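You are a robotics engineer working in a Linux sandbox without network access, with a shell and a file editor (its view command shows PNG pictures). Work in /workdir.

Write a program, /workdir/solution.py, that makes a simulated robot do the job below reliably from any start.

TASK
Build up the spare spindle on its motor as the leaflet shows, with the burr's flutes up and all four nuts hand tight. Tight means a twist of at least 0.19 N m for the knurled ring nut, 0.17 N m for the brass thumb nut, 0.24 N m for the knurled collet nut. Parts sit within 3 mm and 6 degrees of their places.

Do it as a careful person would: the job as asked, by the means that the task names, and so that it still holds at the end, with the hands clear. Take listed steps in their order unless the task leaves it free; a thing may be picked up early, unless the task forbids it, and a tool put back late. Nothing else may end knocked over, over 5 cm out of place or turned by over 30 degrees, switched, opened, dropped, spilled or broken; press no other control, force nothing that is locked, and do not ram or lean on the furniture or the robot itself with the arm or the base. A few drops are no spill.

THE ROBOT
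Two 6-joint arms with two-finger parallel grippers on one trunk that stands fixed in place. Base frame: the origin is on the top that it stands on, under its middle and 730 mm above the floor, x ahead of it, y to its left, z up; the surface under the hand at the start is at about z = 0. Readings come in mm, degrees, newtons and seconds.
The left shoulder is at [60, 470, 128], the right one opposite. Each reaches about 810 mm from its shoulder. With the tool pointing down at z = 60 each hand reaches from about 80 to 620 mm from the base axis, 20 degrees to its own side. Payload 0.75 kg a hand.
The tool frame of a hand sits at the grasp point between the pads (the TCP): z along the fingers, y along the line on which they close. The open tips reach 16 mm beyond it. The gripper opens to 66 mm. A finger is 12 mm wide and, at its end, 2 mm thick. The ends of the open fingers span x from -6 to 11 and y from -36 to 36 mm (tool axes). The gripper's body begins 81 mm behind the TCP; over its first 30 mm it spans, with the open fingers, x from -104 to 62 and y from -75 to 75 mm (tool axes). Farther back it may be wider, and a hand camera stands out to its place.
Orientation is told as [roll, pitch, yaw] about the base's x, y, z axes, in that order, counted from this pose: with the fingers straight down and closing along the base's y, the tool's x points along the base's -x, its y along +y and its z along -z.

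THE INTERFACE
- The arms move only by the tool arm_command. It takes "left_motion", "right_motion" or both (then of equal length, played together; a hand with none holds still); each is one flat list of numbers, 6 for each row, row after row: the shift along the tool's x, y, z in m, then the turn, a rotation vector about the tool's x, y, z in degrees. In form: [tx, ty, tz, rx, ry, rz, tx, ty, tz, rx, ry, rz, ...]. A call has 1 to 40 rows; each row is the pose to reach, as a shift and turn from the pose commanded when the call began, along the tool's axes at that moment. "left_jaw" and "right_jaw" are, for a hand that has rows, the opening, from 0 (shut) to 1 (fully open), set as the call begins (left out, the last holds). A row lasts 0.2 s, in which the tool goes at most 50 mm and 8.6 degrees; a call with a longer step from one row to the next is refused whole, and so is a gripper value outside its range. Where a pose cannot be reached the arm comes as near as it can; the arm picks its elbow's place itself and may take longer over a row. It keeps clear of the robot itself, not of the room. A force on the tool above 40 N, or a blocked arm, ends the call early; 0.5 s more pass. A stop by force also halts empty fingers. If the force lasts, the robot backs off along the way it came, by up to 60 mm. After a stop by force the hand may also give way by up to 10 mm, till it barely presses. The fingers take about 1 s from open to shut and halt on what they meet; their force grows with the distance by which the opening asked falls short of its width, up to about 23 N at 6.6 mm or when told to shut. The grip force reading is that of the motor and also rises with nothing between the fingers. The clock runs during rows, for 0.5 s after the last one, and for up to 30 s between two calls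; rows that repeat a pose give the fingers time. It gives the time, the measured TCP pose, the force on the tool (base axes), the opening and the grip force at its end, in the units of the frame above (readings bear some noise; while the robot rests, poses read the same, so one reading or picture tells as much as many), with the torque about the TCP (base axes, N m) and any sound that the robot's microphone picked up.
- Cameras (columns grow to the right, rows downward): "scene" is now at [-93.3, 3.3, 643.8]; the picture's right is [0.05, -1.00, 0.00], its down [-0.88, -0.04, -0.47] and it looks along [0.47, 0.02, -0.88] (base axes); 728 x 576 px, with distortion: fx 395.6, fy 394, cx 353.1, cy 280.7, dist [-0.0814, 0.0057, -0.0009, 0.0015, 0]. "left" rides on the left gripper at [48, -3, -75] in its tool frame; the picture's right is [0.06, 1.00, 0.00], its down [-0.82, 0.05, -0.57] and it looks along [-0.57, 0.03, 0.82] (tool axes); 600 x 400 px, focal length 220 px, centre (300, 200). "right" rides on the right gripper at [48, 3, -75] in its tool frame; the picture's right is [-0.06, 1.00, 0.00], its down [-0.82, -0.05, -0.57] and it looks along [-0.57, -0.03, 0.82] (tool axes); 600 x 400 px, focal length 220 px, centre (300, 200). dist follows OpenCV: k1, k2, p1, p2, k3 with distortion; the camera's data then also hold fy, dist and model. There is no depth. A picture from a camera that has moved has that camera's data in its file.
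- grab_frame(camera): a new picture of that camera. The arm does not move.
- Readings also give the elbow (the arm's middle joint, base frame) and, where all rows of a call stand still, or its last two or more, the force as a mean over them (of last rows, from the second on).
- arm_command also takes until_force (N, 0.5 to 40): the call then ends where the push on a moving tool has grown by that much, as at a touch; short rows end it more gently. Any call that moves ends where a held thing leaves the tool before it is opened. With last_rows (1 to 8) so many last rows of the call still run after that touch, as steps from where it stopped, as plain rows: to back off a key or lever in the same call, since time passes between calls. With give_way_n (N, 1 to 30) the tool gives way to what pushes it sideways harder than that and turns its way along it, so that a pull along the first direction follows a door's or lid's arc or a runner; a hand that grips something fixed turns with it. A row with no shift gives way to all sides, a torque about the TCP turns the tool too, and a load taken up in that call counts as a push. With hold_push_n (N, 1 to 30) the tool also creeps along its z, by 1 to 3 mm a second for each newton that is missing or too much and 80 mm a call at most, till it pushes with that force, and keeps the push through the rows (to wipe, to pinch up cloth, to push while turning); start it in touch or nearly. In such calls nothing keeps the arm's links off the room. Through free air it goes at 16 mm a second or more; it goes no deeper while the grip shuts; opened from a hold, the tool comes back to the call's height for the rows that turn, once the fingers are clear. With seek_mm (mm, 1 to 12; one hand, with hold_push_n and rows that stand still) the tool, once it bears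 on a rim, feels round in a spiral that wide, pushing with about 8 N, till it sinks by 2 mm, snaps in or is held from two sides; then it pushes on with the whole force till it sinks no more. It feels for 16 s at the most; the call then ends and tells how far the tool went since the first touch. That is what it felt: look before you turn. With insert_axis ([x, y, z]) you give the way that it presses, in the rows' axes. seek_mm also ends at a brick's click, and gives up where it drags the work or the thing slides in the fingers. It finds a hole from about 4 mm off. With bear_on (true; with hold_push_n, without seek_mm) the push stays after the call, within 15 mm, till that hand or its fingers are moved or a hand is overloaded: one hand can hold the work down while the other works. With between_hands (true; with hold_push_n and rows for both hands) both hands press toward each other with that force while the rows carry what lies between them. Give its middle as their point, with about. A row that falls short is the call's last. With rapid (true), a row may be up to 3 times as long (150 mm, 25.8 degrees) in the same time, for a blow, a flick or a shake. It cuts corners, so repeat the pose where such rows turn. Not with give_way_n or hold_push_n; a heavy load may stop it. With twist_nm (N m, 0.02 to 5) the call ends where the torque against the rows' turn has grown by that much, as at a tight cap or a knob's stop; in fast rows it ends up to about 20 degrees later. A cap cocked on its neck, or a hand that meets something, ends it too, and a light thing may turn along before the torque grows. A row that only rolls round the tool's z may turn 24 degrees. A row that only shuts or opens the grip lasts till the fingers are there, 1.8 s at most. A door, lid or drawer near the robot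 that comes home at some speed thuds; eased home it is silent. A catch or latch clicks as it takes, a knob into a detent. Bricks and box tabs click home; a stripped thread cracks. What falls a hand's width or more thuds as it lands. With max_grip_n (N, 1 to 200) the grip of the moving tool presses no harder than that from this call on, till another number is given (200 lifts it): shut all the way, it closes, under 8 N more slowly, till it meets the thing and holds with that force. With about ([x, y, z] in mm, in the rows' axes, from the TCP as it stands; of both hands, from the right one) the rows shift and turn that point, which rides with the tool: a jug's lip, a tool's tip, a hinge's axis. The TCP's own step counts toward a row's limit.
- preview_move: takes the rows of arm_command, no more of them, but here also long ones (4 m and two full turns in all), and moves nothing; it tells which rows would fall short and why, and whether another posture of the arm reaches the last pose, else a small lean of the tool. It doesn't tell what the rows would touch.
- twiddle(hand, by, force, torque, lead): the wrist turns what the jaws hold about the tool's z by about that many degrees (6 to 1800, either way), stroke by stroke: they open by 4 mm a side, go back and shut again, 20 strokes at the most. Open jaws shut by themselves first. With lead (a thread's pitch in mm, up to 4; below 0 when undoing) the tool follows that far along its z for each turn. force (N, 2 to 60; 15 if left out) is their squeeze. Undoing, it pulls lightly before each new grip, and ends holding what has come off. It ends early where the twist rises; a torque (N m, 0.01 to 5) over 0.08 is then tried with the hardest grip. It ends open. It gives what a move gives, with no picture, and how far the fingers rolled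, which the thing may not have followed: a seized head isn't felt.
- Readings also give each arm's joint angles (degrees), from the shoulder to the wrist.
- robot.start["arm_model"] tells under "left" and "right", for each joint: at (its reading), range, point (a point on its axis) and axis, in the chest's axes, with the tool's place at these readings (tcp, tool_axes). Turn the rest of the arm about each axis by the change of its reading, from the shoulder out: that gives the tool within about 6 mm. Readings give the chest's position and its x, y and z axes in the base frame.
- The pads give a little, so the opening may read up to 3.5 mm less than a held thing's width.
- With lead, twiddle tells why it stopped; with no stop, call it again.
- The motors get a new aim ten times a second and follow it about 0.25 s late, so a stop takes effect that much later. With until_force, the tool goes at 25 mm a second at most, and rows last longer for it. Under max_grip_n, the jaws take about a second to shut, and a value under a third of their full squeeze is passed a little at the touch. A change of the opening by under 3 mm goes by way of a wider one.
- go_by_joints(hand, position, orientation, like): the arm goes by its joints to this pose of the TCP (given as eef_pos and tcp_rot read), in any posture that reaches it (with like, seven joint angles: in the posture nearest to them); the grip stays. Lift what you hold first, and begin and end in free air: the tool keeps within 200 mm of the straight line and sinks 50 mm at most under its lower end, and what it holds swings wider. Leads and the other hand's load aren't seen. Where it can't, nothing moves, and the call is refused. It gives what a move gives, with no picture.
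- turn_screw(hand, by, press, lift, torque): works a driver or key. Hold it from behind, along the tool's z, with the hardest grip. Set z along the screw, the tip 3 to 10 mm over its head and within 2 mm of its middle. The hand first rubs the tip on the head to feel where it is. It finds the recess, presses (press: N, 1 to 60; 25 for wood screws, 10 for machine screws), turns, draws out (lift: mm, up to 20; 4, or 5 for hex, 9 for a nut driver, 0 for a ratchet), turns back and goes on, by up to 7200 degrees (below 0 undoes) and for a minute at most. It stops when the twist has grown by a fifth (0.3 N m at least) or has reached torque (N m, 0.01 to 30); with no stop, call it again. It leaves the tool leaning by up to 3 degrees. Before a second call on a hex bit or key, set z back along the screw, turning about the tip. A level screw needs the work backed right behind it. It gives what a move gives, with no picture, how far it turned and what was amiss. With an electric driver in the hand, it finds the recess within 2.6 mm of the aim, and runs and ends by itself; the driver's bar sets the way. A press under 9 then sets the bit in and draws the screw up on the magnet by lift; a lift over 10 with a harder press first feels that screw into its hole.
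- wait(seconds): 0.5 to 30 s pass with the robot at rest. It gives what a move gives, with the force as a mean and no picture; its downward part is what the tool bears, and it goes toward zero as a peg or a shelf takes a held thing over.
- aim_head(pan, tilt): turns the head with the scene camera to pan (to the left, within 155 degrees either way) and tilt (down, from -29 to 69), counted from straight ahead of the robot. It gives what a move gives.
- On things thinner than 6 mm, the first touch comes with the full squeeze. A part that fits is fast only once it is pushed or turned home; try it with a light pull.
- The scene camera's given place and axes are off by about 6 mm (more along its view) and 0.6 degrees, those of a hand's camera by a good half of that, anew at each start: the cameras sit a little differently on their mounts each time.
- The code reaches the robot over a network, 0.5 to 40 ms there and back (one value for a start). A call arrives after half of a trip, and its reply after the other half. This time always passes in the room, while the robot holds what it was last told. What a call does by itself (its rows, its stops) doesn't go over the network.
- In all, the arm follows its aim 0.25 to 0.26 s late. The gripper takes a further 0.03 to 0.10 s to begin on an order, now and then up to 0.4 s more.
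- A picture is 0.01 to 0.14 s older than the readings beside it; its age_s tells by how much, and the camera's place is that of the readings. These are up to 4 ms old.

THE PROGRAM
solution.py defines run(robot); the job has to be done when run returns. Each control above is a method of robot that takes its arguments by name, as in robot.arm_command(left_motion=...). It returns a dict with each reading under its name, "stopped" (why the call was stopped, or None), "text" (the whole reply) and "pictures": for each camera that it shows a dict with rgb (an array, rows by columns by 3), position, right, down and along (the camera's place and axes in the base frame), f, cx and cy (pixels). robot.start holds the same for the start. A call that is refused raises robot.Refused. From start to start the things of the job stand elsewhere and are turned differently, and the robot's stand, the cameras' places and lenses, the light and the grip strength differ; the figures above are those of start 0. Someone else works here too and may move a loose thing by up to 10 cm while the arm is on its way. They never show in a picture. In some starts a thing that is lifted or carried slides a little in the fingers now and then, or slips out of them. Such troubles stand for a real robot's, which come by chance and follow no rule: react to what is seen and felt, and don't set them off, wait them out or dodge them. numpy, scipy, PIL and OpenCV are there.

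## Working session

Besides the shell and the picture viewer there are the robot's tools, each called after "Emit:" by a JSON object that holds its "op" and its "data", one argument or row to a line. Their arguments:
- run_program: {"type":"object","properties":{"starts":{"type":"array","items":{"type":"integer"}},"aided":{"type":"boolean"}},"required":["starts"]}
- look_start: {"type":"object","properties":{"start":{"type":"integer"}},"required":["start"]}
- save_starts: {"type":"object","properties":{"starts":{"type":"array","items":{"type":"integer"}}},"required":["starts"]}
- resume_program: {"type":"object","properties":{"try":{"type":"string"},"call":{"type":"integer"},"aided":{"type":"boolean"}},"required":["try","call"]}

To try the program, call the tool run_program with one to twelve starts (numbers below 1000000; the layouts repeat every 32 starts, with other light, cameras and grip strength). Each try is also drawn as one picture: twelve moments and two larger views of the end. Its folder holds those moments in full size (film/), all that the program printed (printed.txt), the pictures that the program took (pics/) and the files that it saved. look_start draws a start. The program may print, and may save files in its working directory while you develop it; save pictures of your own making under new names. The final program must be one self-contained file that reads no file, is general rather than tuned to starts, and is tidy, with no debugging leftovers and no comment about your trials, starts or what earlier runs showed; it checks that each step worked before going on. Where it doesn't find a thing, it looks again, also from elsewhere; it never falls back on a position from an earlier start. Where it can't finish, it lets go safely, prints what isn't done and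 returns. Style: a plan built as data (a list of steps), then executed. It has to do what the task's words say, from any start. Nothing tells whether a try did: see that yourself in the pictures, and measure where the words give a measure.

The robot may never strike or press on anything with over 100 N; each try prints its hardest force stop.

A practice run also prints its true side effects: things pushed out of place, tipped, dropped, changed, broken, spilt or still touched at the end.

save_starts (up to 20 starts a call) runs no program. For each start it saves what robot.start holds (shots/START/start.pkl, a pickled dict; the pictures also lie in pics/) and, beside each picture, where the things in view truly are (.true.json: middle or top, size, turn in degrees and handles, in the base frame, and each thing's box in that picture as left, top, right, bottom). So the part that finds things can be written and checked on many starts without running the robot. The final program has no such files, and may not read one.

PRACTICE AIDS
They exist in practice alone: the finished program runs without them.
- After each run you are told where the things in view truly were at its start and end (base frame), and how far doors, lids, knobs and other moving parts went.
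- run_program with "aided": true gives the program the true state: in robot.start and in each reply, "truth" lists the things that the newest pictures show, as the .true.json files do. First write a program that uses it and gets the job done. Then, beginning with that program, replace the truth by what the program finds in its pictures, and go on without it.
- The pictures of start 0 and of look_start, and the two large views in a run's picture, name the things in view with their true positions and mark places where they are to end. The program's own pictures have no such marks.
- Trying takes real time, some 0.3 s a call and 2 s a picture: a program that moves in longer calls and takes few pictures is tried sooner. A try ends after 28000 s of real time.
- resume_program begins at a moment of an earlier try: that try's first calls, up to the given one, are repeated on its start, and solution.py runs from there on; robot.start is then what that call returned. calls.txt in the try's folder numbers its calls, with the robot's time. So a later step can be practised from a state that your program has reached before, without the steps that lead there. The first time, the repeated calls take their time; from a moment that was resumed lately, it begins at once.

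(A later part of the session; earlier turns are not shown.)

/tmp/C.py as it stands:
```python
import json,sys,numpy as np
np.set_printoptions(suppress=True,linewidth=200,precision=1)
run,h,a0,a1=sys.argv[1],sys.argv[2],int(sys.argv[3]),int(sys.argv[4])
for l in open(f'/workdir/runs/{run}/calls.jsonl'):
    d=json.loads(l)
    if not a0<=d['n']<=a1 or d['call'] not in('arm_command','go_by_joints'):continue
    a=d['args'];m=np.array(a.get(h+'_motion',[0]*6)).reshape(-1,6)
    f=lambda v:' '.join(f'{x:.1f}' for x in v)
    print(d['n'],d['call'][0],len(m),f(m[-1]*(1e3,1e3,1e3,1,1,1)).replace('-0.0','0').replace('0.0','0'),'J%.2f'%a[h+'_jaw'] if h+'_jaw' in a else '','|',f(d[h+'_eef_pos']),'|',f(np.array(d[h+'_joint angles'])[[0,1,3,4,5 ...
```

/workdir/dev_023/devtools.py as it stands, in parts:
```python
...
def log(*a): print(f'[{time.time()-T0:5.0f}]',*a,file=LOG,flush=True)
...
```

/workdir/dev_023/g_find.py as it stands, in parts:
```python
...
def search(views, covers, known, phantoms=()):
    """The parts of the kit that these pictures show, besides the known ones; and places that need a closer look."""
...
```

```bash
cd /workdir && cat > /tmp/tn.py <<'E'
import re,glob,numpy as np
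for f in sorted(glob.glob('/workdir/runs/02[0-9]_start*/log.txt')):
    L=[re.sub(r'\s+',' ',l[8:]) for l in open(f)];cur=None;out=[]
    for i,l in enumerate(L):
        if l.startswith('=='):cur=l;downs=[]
        if not cur or 'thumb' not in cur:continue
        if 'held foot' in l:
            m=re.search(r'mid \[(.*?)\] (\S+) TRUE \[(.*?)\]',l)
            err=np.array(m[3].split(),float)-np.array(m[1].split(),float)-(0,0,.65) if m else np.full(3,np.nan);downs=[]
        if l.startswith(' down'):
            m=re.match(r' down (\S+) \[(.*?)\] (\S+) \[(.*?)\] (\S+)',l);downs.append((float(m[3]),float(m[4].split(',')[2]),float(m[5])))
        if l.startswith(' W ') and downs:
            out.append(f"z{downs[-1][0]} f{downs[-1][1]} t{downs[-1][2]} e{err.round(1)} {l[7:].split('[')[0]}[{l.split('[')[1].split(']')[0]}]");downs=[]
    print(f.split('/')[3].replace('_start','/'),' | '.join(out))
E
python /tmp/tn.py | sed 's/  */ /g'; python /tmp/C.py 023_start100 right 555 568
```

```text
020/101 z185.7 f7.6 t0.5 e[-0.7 -0.4 0.2] ran 125 185.7 [0.4 0.5 4.1] | z185.6 f4.5 t0.2 e[-0.2 -0.1 -0.3] ran 126 185.6 [0.1 1. 3.5]
020/107 z186.4 f8.1 t0.4 e[-0.4 1.2 -0.5] ran 127 185.6 [ 2.2 -0.5 1.5] | z187.6 f6.5 t0.7 e[-1.1 1.2 -0.9] ran 126 185.7 [-0.2 -0.1 4.6]
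020/108 z186.7 f8.1 t0.4 e[-0.7 -1.1 -1.1] ran 130 185.6 [ 0.4 -0.5 3.4] | z185.9 f5.6 t0.7 e[ 0.1 0.3 -0.6] ran 125 185.7 [-2.1 -0.3 4.3]
020/113 z186.3 f7.5 t0.3 e[ 0. 0.1 -0.2] ran 131 185.6 [ 2.5 -0.3 2.5] | z185.6 f6.8 t3.1 e[-0.1 -0.1 -0.2] ran 259 185.3 [-0.1 -0.6 6. ]
020/117 z185.6 f7.5 t0.6 e[-0.6 0.2 -0.5] ran 129 185.6 [ 3.4 -0.8 0.4] | z186.3 f5.0 t0.1 e[-0. 0. -0.1] ran 126 185.7 [ 0.1 -0.5 5.3]
020/120 z186.8 f8.4 t0.3 e[-0.3 -0.3 -0.5] ran 125 185.7 [ 0.2 -0.2 4.4] | z186.8 f4.7 t0.4 e[-0.3 -0. -0.1] ran 126 185.7 [-0.3 -0.1 6.6]
020/122 
020/16 z187.8 f8.8 t0.2 e[ 0.1 -0.6 -1.4] ran 129 185.6 [0.6 0.2 4.3] | z186.2 f4.2 t1.0 e[ 0.4 0.3 -0.6] ran 135 185.6 [-0.1 -0.5 3.3]
020/20 z187.0 f5.1 t0.2 e[-0.2 -0.4 -0.8] ran 131 185.6 [ 1.1 -0.2 3.1] | z186.2 f7.1 t0.5 e[ 0.1 0.8 -0.8] ran 128 185.6 [-0.4 0.8 3.9]
020/23 z186.1 f4.9 t0.8 e[-0.6 0.7 0.2] ran 127 185.6 [ 0.7 -0. 3.2] | z186.0 f6.3 t0.8 e[ 0.1 0.4 -0.2] ran 134 185.6 [-0.3 0.1 4.6]
020/28 z185.4 f6.5 t0.6 e[-0.1 0.4 0.3] ran 128 185.6 [ 2.8 -0.1 2.9] | z185.2 f4.9 t0.4 e[-0.8 0. -0.1] ran 127 185.6 [ 0.4 -0.1 3.8]
020/8 
021/122 z186.4 f7.1 t0.2 e[-0.3 0.5 -1.3] ran 126 185.6 [0.4 0.2 3.4] | z186.3 f5.4 t1.0 e[-0.5 -0.1 -0. ] ran 134 185.6 [0. 0.1 4.3]
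021/28 z185.4 f7.9 t0.5 e[-0.4 0.3 0.4] ran 128 185.6 [0.1 0. 4.2] | z185.9 f5.8 t1.4 e[-0.7 0.3 0.5] ran 128 185.6 [-0.1 0.7 4.6]
021/35 z186.1 f5.2 t0.4 e[ 0.2 0.5 -0.4] ran 129 185.6 [ 0.9 -0.1 2.4] | z186.3 f4.7 t0.5 e[ 0.2 -0.7 0.5] ran 133 185.6 [-0.2 0.4 4.1]
021/38 z186.1 f7.0 t0.6 e[ 0.3 0.1 -0.5] ran 130 185.6 [ 1. -0.1 3.3] | z186.1 f3.7 t1.3 e[-0.3 0.2 0.2] ran 129 185.6 [-0.1 -0.1 7.6]
021/39 z185.1 f7.3 t0.3 e[-0.6 0.4 0.1] ran 129 185.6 [0.1 0. 3.1] | z185.8 f5.7 t0.2 e[-0.1 -1. 0.6] ran 127 185.6 [-0.8 1.4 3.7]
021/47 z186.6 f8.8 t0.2 e[-0.7 0.2 -1. ] ran 130 185.6 [0. 0.5 3.5] | z185.7 f6.0 t0.3 e[ 0.1 -1. 0.4] ran 128 185.6 [-0.1 -0.8 3.3]
021/54 z186.0 f7.6 t0.7 e[-0.3 0.4 0.1] ran 129 185.6 [ 0.3 -0. 3.2] | z185.6 f5.9 t0.5 e[-0.6 0.2 -0. ] ran 126 185.7 [-0.5 0.3 3.3]
021/57 z187.1 f9.6 t0.3 e[ 0.2 0. -0.8] ran 127 185.6 [0.9 0.2 4.1] | z185.5 f4.9 t0.3 e[-0.1 -0.4 0. ] ran 127 185.6 [-0.9 1.9 2.1]
021/63 z186.4 f9.6 t0.3 e[ 0.2 0.4 -0.7] ran 129 185.6 [ 0.3 -0. 3.7] | z187.0 f5.3 t0.6 e[-0. 0.1 -0.7] ran 132 185.6 [ 0.5 -0. 7.4]
021/8 z187.0 f4.2 t0.4 e[-0.8 1.5 1.6] ran 128 185.6 [-0.3 0. 4. ] | z186.2 f5.7 t0.6 e[ 0. -0.3 -0.4] ran 130 185.6 [-0.8 0.4 3. ]
023/100 z186.1 f8.1 t0.8 e[-0.7 0.7 -0.2] ran 130 185.6 [-0.7 0.4 5.5] | z187.5 f5.9 t1.6 e[-0.8 -0.6 1.1] ran 128 185.6 [-1.8 -1.4 8.5]
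023/105 z185.8 f6.5 t0.2 e[-0. 0.2 0.4] ran 131 185.6 [-0.8 0.1 3.4] | z185.9 f6.5 t0.9 e[-0.3 -0.2 0.1] ran 131 185.6 [ 0.2 -0.1 4.2]
023/33 z185.8 f6.3 t1.5 e[-0.5 0.6 0. ] ran 131 185.6 [0.7 0.2 1.9] | z185.6 f4.9 t0.4 e[ 0.3 -0.9 -0.4] ran 125 185.7 [ 0.5 -0.2 3.7]
023/45 z186.6 f8.9 t0.0 e[0.1 0.1 0.1] ran 128 185.6 [-0.2 0.1 4.3] | z185.6 f3.7 t0.3 e[ 0.6 -0.6 -0.1] ran 134 185.6 [-0.5 -0.2 3.3]
023/46 z186.5 f8.2 t0.6 e[-0.1 0.4 -0.3] ran 125 185.7 [0.4 0.2 3.8] | z185.8 f6.0 t0.3 e[-0.5 -0.4 -0.2] ran 132 185.6 [0.2 0.1 3.3]
023/51 z186.3 f8.3 t0.7 e[-0.1 0.5 -0.3] ran 129 185.6 [0. 0.1 3.9] | z185.6 f5.7 t0.7 e[-0.5 -0. 0.3] ran 128 185.6 [0.1 0. 7.1]
023/62 z187.4 f8.6 t0.5 e[ 0.2 -0.6 -1.6] ran 127 185.6 [-0.7 -0.2 6.5] | z185.6 f6.9 t0.2 e[-0.5 0.2 -0.4] ran 127 185.6 [-0. 0.5 3.6]
023/74 z186.6 f8.2 t0.2 e[-0.2 0. -0.7] ran 129 185.6 [ 0.8 -0.1 4. ] | z186.9 f4.6 t0.6 e[-0.3 0.2 -0.4] ran 127 185.6 [-0.6 1.4 3.6]
023/96 z186.0 f7.6 t0.1 e[-0.8 1.3 -0.2] ran 127 185.6 [ 0.2 -0.1 5.2] | z185.5 f3.9 t0.8 e[-0.7 -0.2 -0.1] ran 129 185.6 [-1. 1.7 2.9]
023/98 z186.2 f9.0 t0.6 e[ 0.6 1. -0.4] ran 126 185.6 [ 0.8 -0.2 2.5] | z186.2 f5.2 t0.9 e[ 0.1 -0.5 -0.1] ran 126 185.7 [-0.8 1.4 5.2]
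555 a 1 0.5 -0.1 1.6 -0.1 0.2 0  | 293.0 -28.7 210.0 | 61.7 32.1 46.5 1.2 102.9 2.2 | 7 11 3 -0.02 20.5
556 a 1 0 0 2.9 0.1 0 0  | 292.8 -29.1 209.6 | 61.7 31.6 47.5 1.2 102.1 2.2 | 6 12 4 -0.01 20.5
557 a 1 0.2 0 2.0 0 -0.4 0  | 292.5 -29.4 209.2 | 61.7 30.6 49.1 1.2 100.6 2.2 | 6 12 6 -0.01 20.5
558 a 6 0 0 0 0 0 127.8  | 291.7 -28.4 210.5 | 61.8 30.5 49.2 1.4 100.3 129.7 | 5 9 4 0.01 20.4
559 a 1 0 0 0 0 0 0 J0.44 | 291.3 -29.1 210.5 | 61.8 30.5 49.1 1.4 100.6 129.8 | -3 -5 -3 0.02 29.3
560 a 12 0 0 0 0 0 100.1  | 299.1 -31.7 212.7 | 61.0 30.3 49.0 1.0 100.2 -129.0 | 4 4 3 -0.04 30.3
561 a 1 2.3 -4.5 4.1 -1.5 -1.4 1.6  | 291.7 -27.1 211.4 | 61.8 32.6 45.4 1.4 103.5 -128.3 | -4 -9 -5 0.01 29.6
562 a 1 1.0 2.8 -0.9 0.3 1.0 0.1  | 292.1 -25.2 206.6 | 62.0 32.6 46.4 1.0 102.4 -128.1 | 5 12 5 0.01 29.9
563 a 1 -0.1 -0.2 -3.8 -0.1 0.6 0.1  | 292.1 -26.0 208.2 | 62.2 32.6 46.1 0.5 102.8 -128.0 | -2 -2 -2 0.04 29.8
564 a 1 -0.2 0.1 2.2 -0.5 0.1 0.1  | 292.1 -26.1 208.5 | 62.4 32.6 46.1 0.0 102.8 -127.8 | 1 4 1 0.0 29.7
565 a 1 0.2 -0.7 -0.3 -0.1 0.5 0.1  | 292.2 -26.2 208.6 | 62.4 32.6 46.1 -0.1 102.8 -127.8 | 1 3 0 0.06 29.8
566 a 1 0.3 0.3 -0.1 0 0.2 0  | 292.2 -26.1 208.7 | 62.6 32.5 46.1 -0.6 102.8 -127.6 | 1 2 0 0.06 29.8
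567 a 1 0 0 0 0 0 0 J0.00 | 287.8 -21.6 209.1 | 63.2 32.5 46.0 -0.4 102.1 -127.6 | 3 11 4 0.04 16.2
568 a 2 0 0 0 0 0 0 J0.37 | 286.6 -21.4 211.2 | 63.4 32.4 45.7 -0.4 102.4 -127.6 | -3 -6 -4 -0.04 24.3
```

```bash
cd /workdir && /tmp/L 023 46 "^== steel" "^== steel" | cut -c1-170 | head -90; /tmp/L 023 45 "^== nose" "^== brass" | grep -v "^ down" | cut -c1-200 | head -30
```

```text
== steel dowel (48.9, 27)
 inspect steel dowel [ 162.52 -264.61 8.63] 71 False 0.85 27 TRUE [ 162. -264. 4.] tilt 90 yaw -91.0
 inspect steel dowel [ 161.89 -263.52 3.62] 90 True 0.75 34 TRUE [ 162. -264. 4.] tilt 90 yaw -91.0
 grip steel dowel right 17.0 lean 110 [-20.55 0. 9.49] to [ 20. -266.] 0 [ 38. 21. 105. -23. 40. -133.] [ 44. 19. 107. -3. 75. -5.]
 close 0.92 [-0.01 0.1 -0.03 -0.01 0. -0. ] 0.6 TRUE [ 162. -264. 4.] tilt 90 yaw -91.0
 at [-0.41 -0. -0.65 0.14 -0.06 -0.3 ] [-4.1, -2.9, 2.1]
 shut 6.5 [ 1.75 0.17 -0.44 0.1 0.54 -0.26]
 fits ([0.0, 0.0, 0.1, 0.1, 0.4, -0.5], 0.54) ([0.9, 0.0, 0.2, 0.1, 0.4, -0.5], 0.61) 0.85
 held foot [ 19.64 -264.95 34.62] mid [ 8.92 -275.3 34.62] 90.0 TRUE [ 9. -276. 36.] tilt 88 yaw 145.0
 down 2.6 [-0.09 0.12] 24.9 [-0.7, 0.2, 2.8] 89.9
 down 1.7 [0.05 0.22] 23.2 [0.4, 1.0, 2.4] 90.0
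 down 2.0 [0.28 0.49] 21.2 [0.1, 0.4, 2.5] 90.0
 down 2.2 [-0.23 -0.13] 19.0 [0.1, 1.5, 2.7] 90.0
 down 2.1 [-0.41 -0.16] 16.9 [0.7, 1.2, 1.9] 90.0
 down 1.7 [-0.29 -0.28] 15.2 [0.6, 1.8, 5.4] 90.0
 down 0.4 [-0.19 -0.29] 14.8 [0.9, 1.2, 8.6] 90.0
 inspect steel dowel [ 8.1 -277.22 15.51] 90 True 0.62 22 TRUE [ 9. -277. 16.] tilt 90 yaw 134.0
 inspect steel dowel [ 8.52 -277.7 15.46] 90 True 0.43 24 TRUE [ 9. -277. 16.] tilt 90 yaw 134.0
 inspect steel dowel [ 9.38 -276.32 18.85] 76 False 0.5 41 TRUE [ 9. -277. 16.] tilt 90 yaw 134.0
 grip steel dowel right 9.0 lean 70 [24.55 -0. 25.91] to [28 28] 1 [45. 32. 90. -4. 93. -7.] [ 45. 57. 45. 66. 92. -109.]
 close 0.92 [ 0.1 -0.59 -0.95 -0.01 0.07 0. ] 0.46 TRUE [ 9. -277. 16.] tilt 90 yaw 134.0
 at [-0.63 -0.09 -0.37 0.03 -0.13 -0.05] [5.2, 5.5, -2.4]
 shut 6.7 [-0.46 -0.01 -0.49 0.03 -0.13 -0.05]
 fits ([-0.1, 0.1, -0.1, -0.2, -0.2, 0.6], 0.43) ([0.4, -0.1, 5.8, -0.1, -5.2, 0.8], 0.61) 0.9
 held foot [ 23. 32.45 115.21] mid [ 24.05 31.72 130.06] 4.9 TRUE [ 27. 28. 130.] tilt 166 yaw 152.0
 fits ([0.1, -0.1, -0.0, -0.0, -0.0, 0.7], 0.87) ([0.2, -0.1, -0.0, -0.0, -0.5, 0.7], 0.87) 0.88
 held foot [ 28.58 26.78 108.98] mid [ 28.76 26.97 123.88] 1.0 TRUE [ 32. 24. 125.] tilt 170 yaw 152.0
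 down 0.4 [0.89 0.36] 106.3 [1.2, 0.9, 1.8] 0.6
 down 1.7 [0.94 0.31] 104.6 [2.7, 1.4, 2.3] 0.6
 down 3.7 [ 0.03 -0.72] 100.9 [-1.5, -2.3, 0.6] 0.4
 down 2.1 [ 0.1 -0.58] 98.7 [-4.8, -5.3, 0.5] 0.4
 down 0.8 [ 0.28 -0.08] 98.0 [-3.2, -3.1, 1.4] 0.4
 down 1.2 [ 0.3 -0.18] 96.7 [-3.2, -3.5, 1.3] 0.4
 down 1.3 [0.7 0.42] 95.4 [-2.0, -1.8, 0.9] 0.5
 down 1.7 [0.67 0.28] 93.7 [4.3, 2.7, 3.1] 0.5
 down 0.1 [0.57 0.37] 93.7 [4.8, 2.3, 5.5] 0.4
 down -0.1 [0.63 0.63] 93.8 [3.8, 3.2, 4.9] 0.8
 fits ([0.1, -0.1, 0.0, 0.0, 0.0, 0.3], 0.72) ([0.0, -0.1, 0.1, 0.0, 0.0, 0.3], 0.72) 0.86
 held foot [28.38 28.19 93.7 ] mid [ 28.43 28.02 108.6 ] 0.7 TRUE [ 32. 25. 109.] tilt 170 yaw 153.0
 peck 93.4
 down -0.1 [0.2 0.15] 93.5 [-0.3, -0.8, 3.1] 0.1
 down 0.1 [0.26 0.35] 93.4 [0.9, 0.5, 3.3] 0.1
 down -0.0 [0.41 0.58] 93.4 [3.4, 1.6, 6.9] 0.4
 down -0.0 [0.41 0.72] 93.5 [3.0, 1.7, 6.1] 0.5
 fits ([0.0, -0.0, 0.0, -0.0, 0.0, 0.2], 0.78) ([-0.0, -0.1, 0.6, 0.1, -1.9, 0.2], 0.87) 0.9
 held foot [27.03 29.1 93.81] mid [ 27.51 28.7 108.7 ] 2.4 TRUE [ 32. 25. 109.] tilt 170 yaw 153.0
 peck 93.5
 down 0.1 [0.45 0.49] 93.4 [2.7, 2.2, 4.2] 0.2
 down 0.0 [0.47 0.6 ] 93.4 [3.4, 3.3, 5.0] 0.4
 fits ([0.0, -0.0, 0.0, 0.0, 0.0, 0.1], 0.8) ([-0.0, -0.0, 0.1, 0.0, -0.0, 0.1], 0.83) 0.89
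 held foot [28.2 28.46 93.62] mid [ 28.27 28.35 108.52] 0.5 TRUE [ 32. 24. 109.] tilt 172 yaw 153.0
 peck 97.3
 down 0.9 [ 0.31 -0.07] 96.4 [2.3, 2.1, 2.6] 0.3
 down 2.1 [ 0.45 -0.37] 94.3 [2.5, 1.7, 1.2] 0.2
 down 0.4 [ 0.3 -0.15] 93.9 [0.2, 0.2, 1.4] 0.3
 down 0.4 [ 0.21 -0.08] 93.5 [1.7, 2.0, 3.3] 0.6
 down -0.0 [0.11 0.01] 93.5 [3.2, 2.1, 5.8] 0.8
 down -0.1 [0.08 0.21] 93.7 [1.6, 0.6, 4.6] 1.3
 fits ([0.0, 0.0, 0.0, -0.0, 0.0, 0.1], 0.85) ([0.0, 0.0, 0.1, -0.0, -0.0, 0.1], 0.87) 0.87
 held foot [27.97 27.8 93.72] mid [ 28.12 27.45 108.62] 1.5 TRUE [ 32. 23. 109.] tilt 172 yaw 153.0
 peck 93.6
 down 0.0 [0.07 0.21] 93.6 [1.1, 0.4, 3.5] 0.2
 down -0.1 [-0.06 0.4 ] 93.7 [0.4, -1.4, 3.8] 0.3
 down 0.0 [-0.02 0.65] 93.7 [3.0, 1.2, 6.6] 0.6
 TROUBLE the steel dowel does not go into its place (206.2, 106)
 fits ([0.1, -0.0, 0.1, -0.1, 0.1, 0.4], 0.6) ([0.1, -0.0, 0.1, -0.1, 0.2, 0.4], 0.6) 0.87
 held foot [-229.21 129.84 18.43] mid [-229.36 129.9 33.33] 0.6 TRUE [-226. 125. 34.] tilt 174 yaw 146.0
 down 0.9 [2.2 0.4] 10.2 [0.0, 0.3, 0.7] 0.4
 down 0.6 [2.11 0.76] 9.6 [0.0, 0.0, 2.3] 0.4
 down 2.5 [-0.08 -0.97] 7.1 [-0.7, -3.7, 1.7] 0.1
 down 1.0 [ 0.38 -0.18] 6.1 [-0.2, 0.1, 1.4] 0.3
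 down 3.2 [ 0.51 -0.26] 2.9 [-1.0, -4.0, 1.2] 0.1
 down 3.5 [ 0.35 -0.96] -0.6 [-0.8, -4.2, 2.7] 0.2
 down 0.0 [ 0.27 -0.43] -0.6 [-1.2, -5.2, 4.5] 0.2
 sits 0.11 0.15 [28.19 28.1 91.98] 0.6
 TRUE [-229. 127. 15.] tilt 180 yaw 146.0 (238.1, 123)
 inspect steel dowel [-228.63 126.45 14.9 ] 0 True 0.91 29 TRUE [-229. 127. 15.] tilt 180 yaw 146.0
 inspect steel dowel [-228.68 127.62 15.06] 0 True 0.68 38 TRUE [-229. 127. 15.] tilt 180 yaw 146.0
 grip steel dowel left 3.2 lean 20 [10.21 -0. 32.75] to [28 28] 1 [-79. -1. 136. -27. 37. 80.] [-51. 32. 68. -18. 87. 115.]
 close 0.84 [ 0.39 -0.2 -0.02 0.02 0.07 -0.01] 0.84 TRUE [-229. 127. 15.] tilt 180 yaw 146.0
 at [-0.28 0.49 -0.53 -0.08 -0. 0.25] [-0.3, -2.5, -2.3]
 shut 6.6 [-0.68 0.78 -0.81 -0.1 -0.2 0.15]
 fits ([-0.4, 0.1, -0.1, -0.0, -1.8, 0.1], 0.56) ([-1.0, 0.2, -0.7, 0.0, 0.2, 0.1], 0.53) 0.79
 held foot [ 27.35 26.82 117.48] mid [ 27.7 27.22 132.37] 2.1 TRUE [ 27. 27. 132.] tilt 179 yaw 121.0
 down 1.6 [-0.58 -0.12] 105.0 [0.6, 0.1, 2.6] 0.5
 down 2.7 [-0.12 0.46] 102.3 [1.7, -2.2, 2.8] 0.4
 down 1.5 [-0. -0.02] 100.8 [0.6, -0.5, 1.9] 0.4
 down 1.8 [ 0.17 -0.18] 99.0 [1.5, -0.6, 2.5] 0.3
 down 2.6 [-0.05 0.24] 96.4 [1.7, -1.7, 2.5] 0.3
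 down 2.5 [-0.15 0.2 ] 93.9 [2.0, -1.6, 2.6] 0.3
== nose housing (514.5, 357)
 inspect nose housing [-134.88 253.48 28.92] 90 True 0.43 28 TRUE [-135. 253. 34.] tilt 83 yaw -163.0
 inspect nose housing [-134.98 253.68 28.95] 90 True 0.4 43 TRUE [-135. 253. 34.] tilt 83 yaw -163.0
 inspect nose housing [-134.98 253.64 29. ] 89 True 0.41 66 TRUE [-135. 253. 34.] tilt 83 yaw -163.0
 grip nose housing left 14.5 lean 70 [30.19 -0. 20.46] to [ 57. 180.] 1 [-77. -5. 138. -1. 65. -4.] [-31. 47. 79. -34. 116. 149.]
 close 0.86 [ 0.12 0.74 0.89 0.29 -0.08 1.15] 0.43 TRUE [-135. 253. 34.] tilt 83 yaw -163.0
 at [-0.18 -0.17 0.6 0.04 0.11 -0.44] [0.1, -1.5, 3.6]
 shut 58.2 [ 0.01 -1.09 1.39 0.06 0.29 0.42]
 fits ([-0.2, -0.2, -0.1, 1.3, 0.6, -0.0], 0.24) ([2.8, -0.8, -1.4, 5.6, 17.0, 2.9], 0.63) 0.76
 held foot [ 68.5 179.87 26.33] mid [ 57.28 180.75 62.63] 17.2 TRUE [ 57. 182. 63.] tilt 18 yaw 101.0
 fits ([-0.3, -0.3, -0.3, 1.1, 0.9, -0.1], 0.75) ([-0.3, -0.3, -0.3, 1.1, 0.9, -0.1], 0.75) 0.8
 held foot [ 61.77 179.52 28.69] mid [ 60.76 179.63 66.68] 1.5 TRUE [ 60. 180. 68.] tilt 2 yaw 109.0
 TROUBLE the left arm cannot reach there (578.7, 375)
 fits ([-0.2, -0.3, 0.9, 1.3, -0.1, -0.3], 0.34) ([1.0, -0.9, 8.2, 3.4, -4.2, -0.4], 0.38) 0.98
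 held foot [-232.97 197.52 42.75] mid [-229.44 159.69 42. ] 91.1 TRUE [-230. 165. 40.] tilt 95 yaw -175.0
 inspect nose housing [-226.76 163.23 27.73] 89 True 0.78 124 TRUE [-227. 163. 28.] tilt 90 yaw -173.0
 inspect nose housing [-226.29 163.1 27.54] 89 True 0.81 239 TRUE [-227. 163. 28.] tilt 90 yaw -173.0
 grip nose housing left 15.7 lean 70 [37.71 0. 23.2 ] to [ 57. 180.] 1 [-88. 10. 120. -18. 68. 3.] [-25. 40. 91. -43. 107. 145.]
 close 1.0 [-0.46 -0.92 -0.11 -0.42 0.2 1.32] 0.87 TRUE [-227. 163. 28.] tilt 90 yaw -173.0
 at [-0.42 -0.1 -0.05 0.06 -0.07 0.21] [-0.1, -2.8, -0.6]
 shut 57.8 [ 0.22 -0.18 0.3 0.09 0. 0.09]
 fits ([0.4, -0.4, -0.3, 0.4, 0.1, 0.7], 0.94) ([0.4, -0.4, -0.3, 0.4, 0.1, 0.7], 0.94) 0.71
 held foot [ 56.66 180.67 26.84] mid [ 56.29 180.65 64.84] 0.6 TRUE [ 58. 182. 64.] tilt 1 yaw 109.0
 inspect nose housing [ 58.9 180.53 49.87] 0 True 0.85 165 TRUE [ 59. 181. 50.] tilt 0 yaw 110.0
 grip nose housing left 0.3 lean 10 [12.11 -0. 73.23] to [0 0] 1 [-48. -1. 121. 1. 50. -12.] [-69. 16. 79. 1. 74. -12.]
 close 0.84 [-0.13 -0.35 -0.2 -0.14 0.14 -0.02] 0.68 TRUE [ 59. 181. 50.] tilt 0 yaw 110.0
 at [ 0.02 -0.57 -0.18 0.06 -0.09 0.1 ] [3.6, -3.2, -0.9]
 shut 57.2 [-0.03 -0.28 -0.27 -0.07 -0.19 0. ]
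 fits ([-0.4, -0.4, -0.7, -0.3, -0.0, 0.2], 0.72) ([-0.4, -0.4, -0.7, -0.3, -0.0, 0.2], 0.72) 0.78
 held foot [ -1.31 1.08 228.9 ] mid [ -1.07 0.38 266.89] 1.1 TRUE [ -1. 1. 267.] tilt 1 yaw 90.0
```

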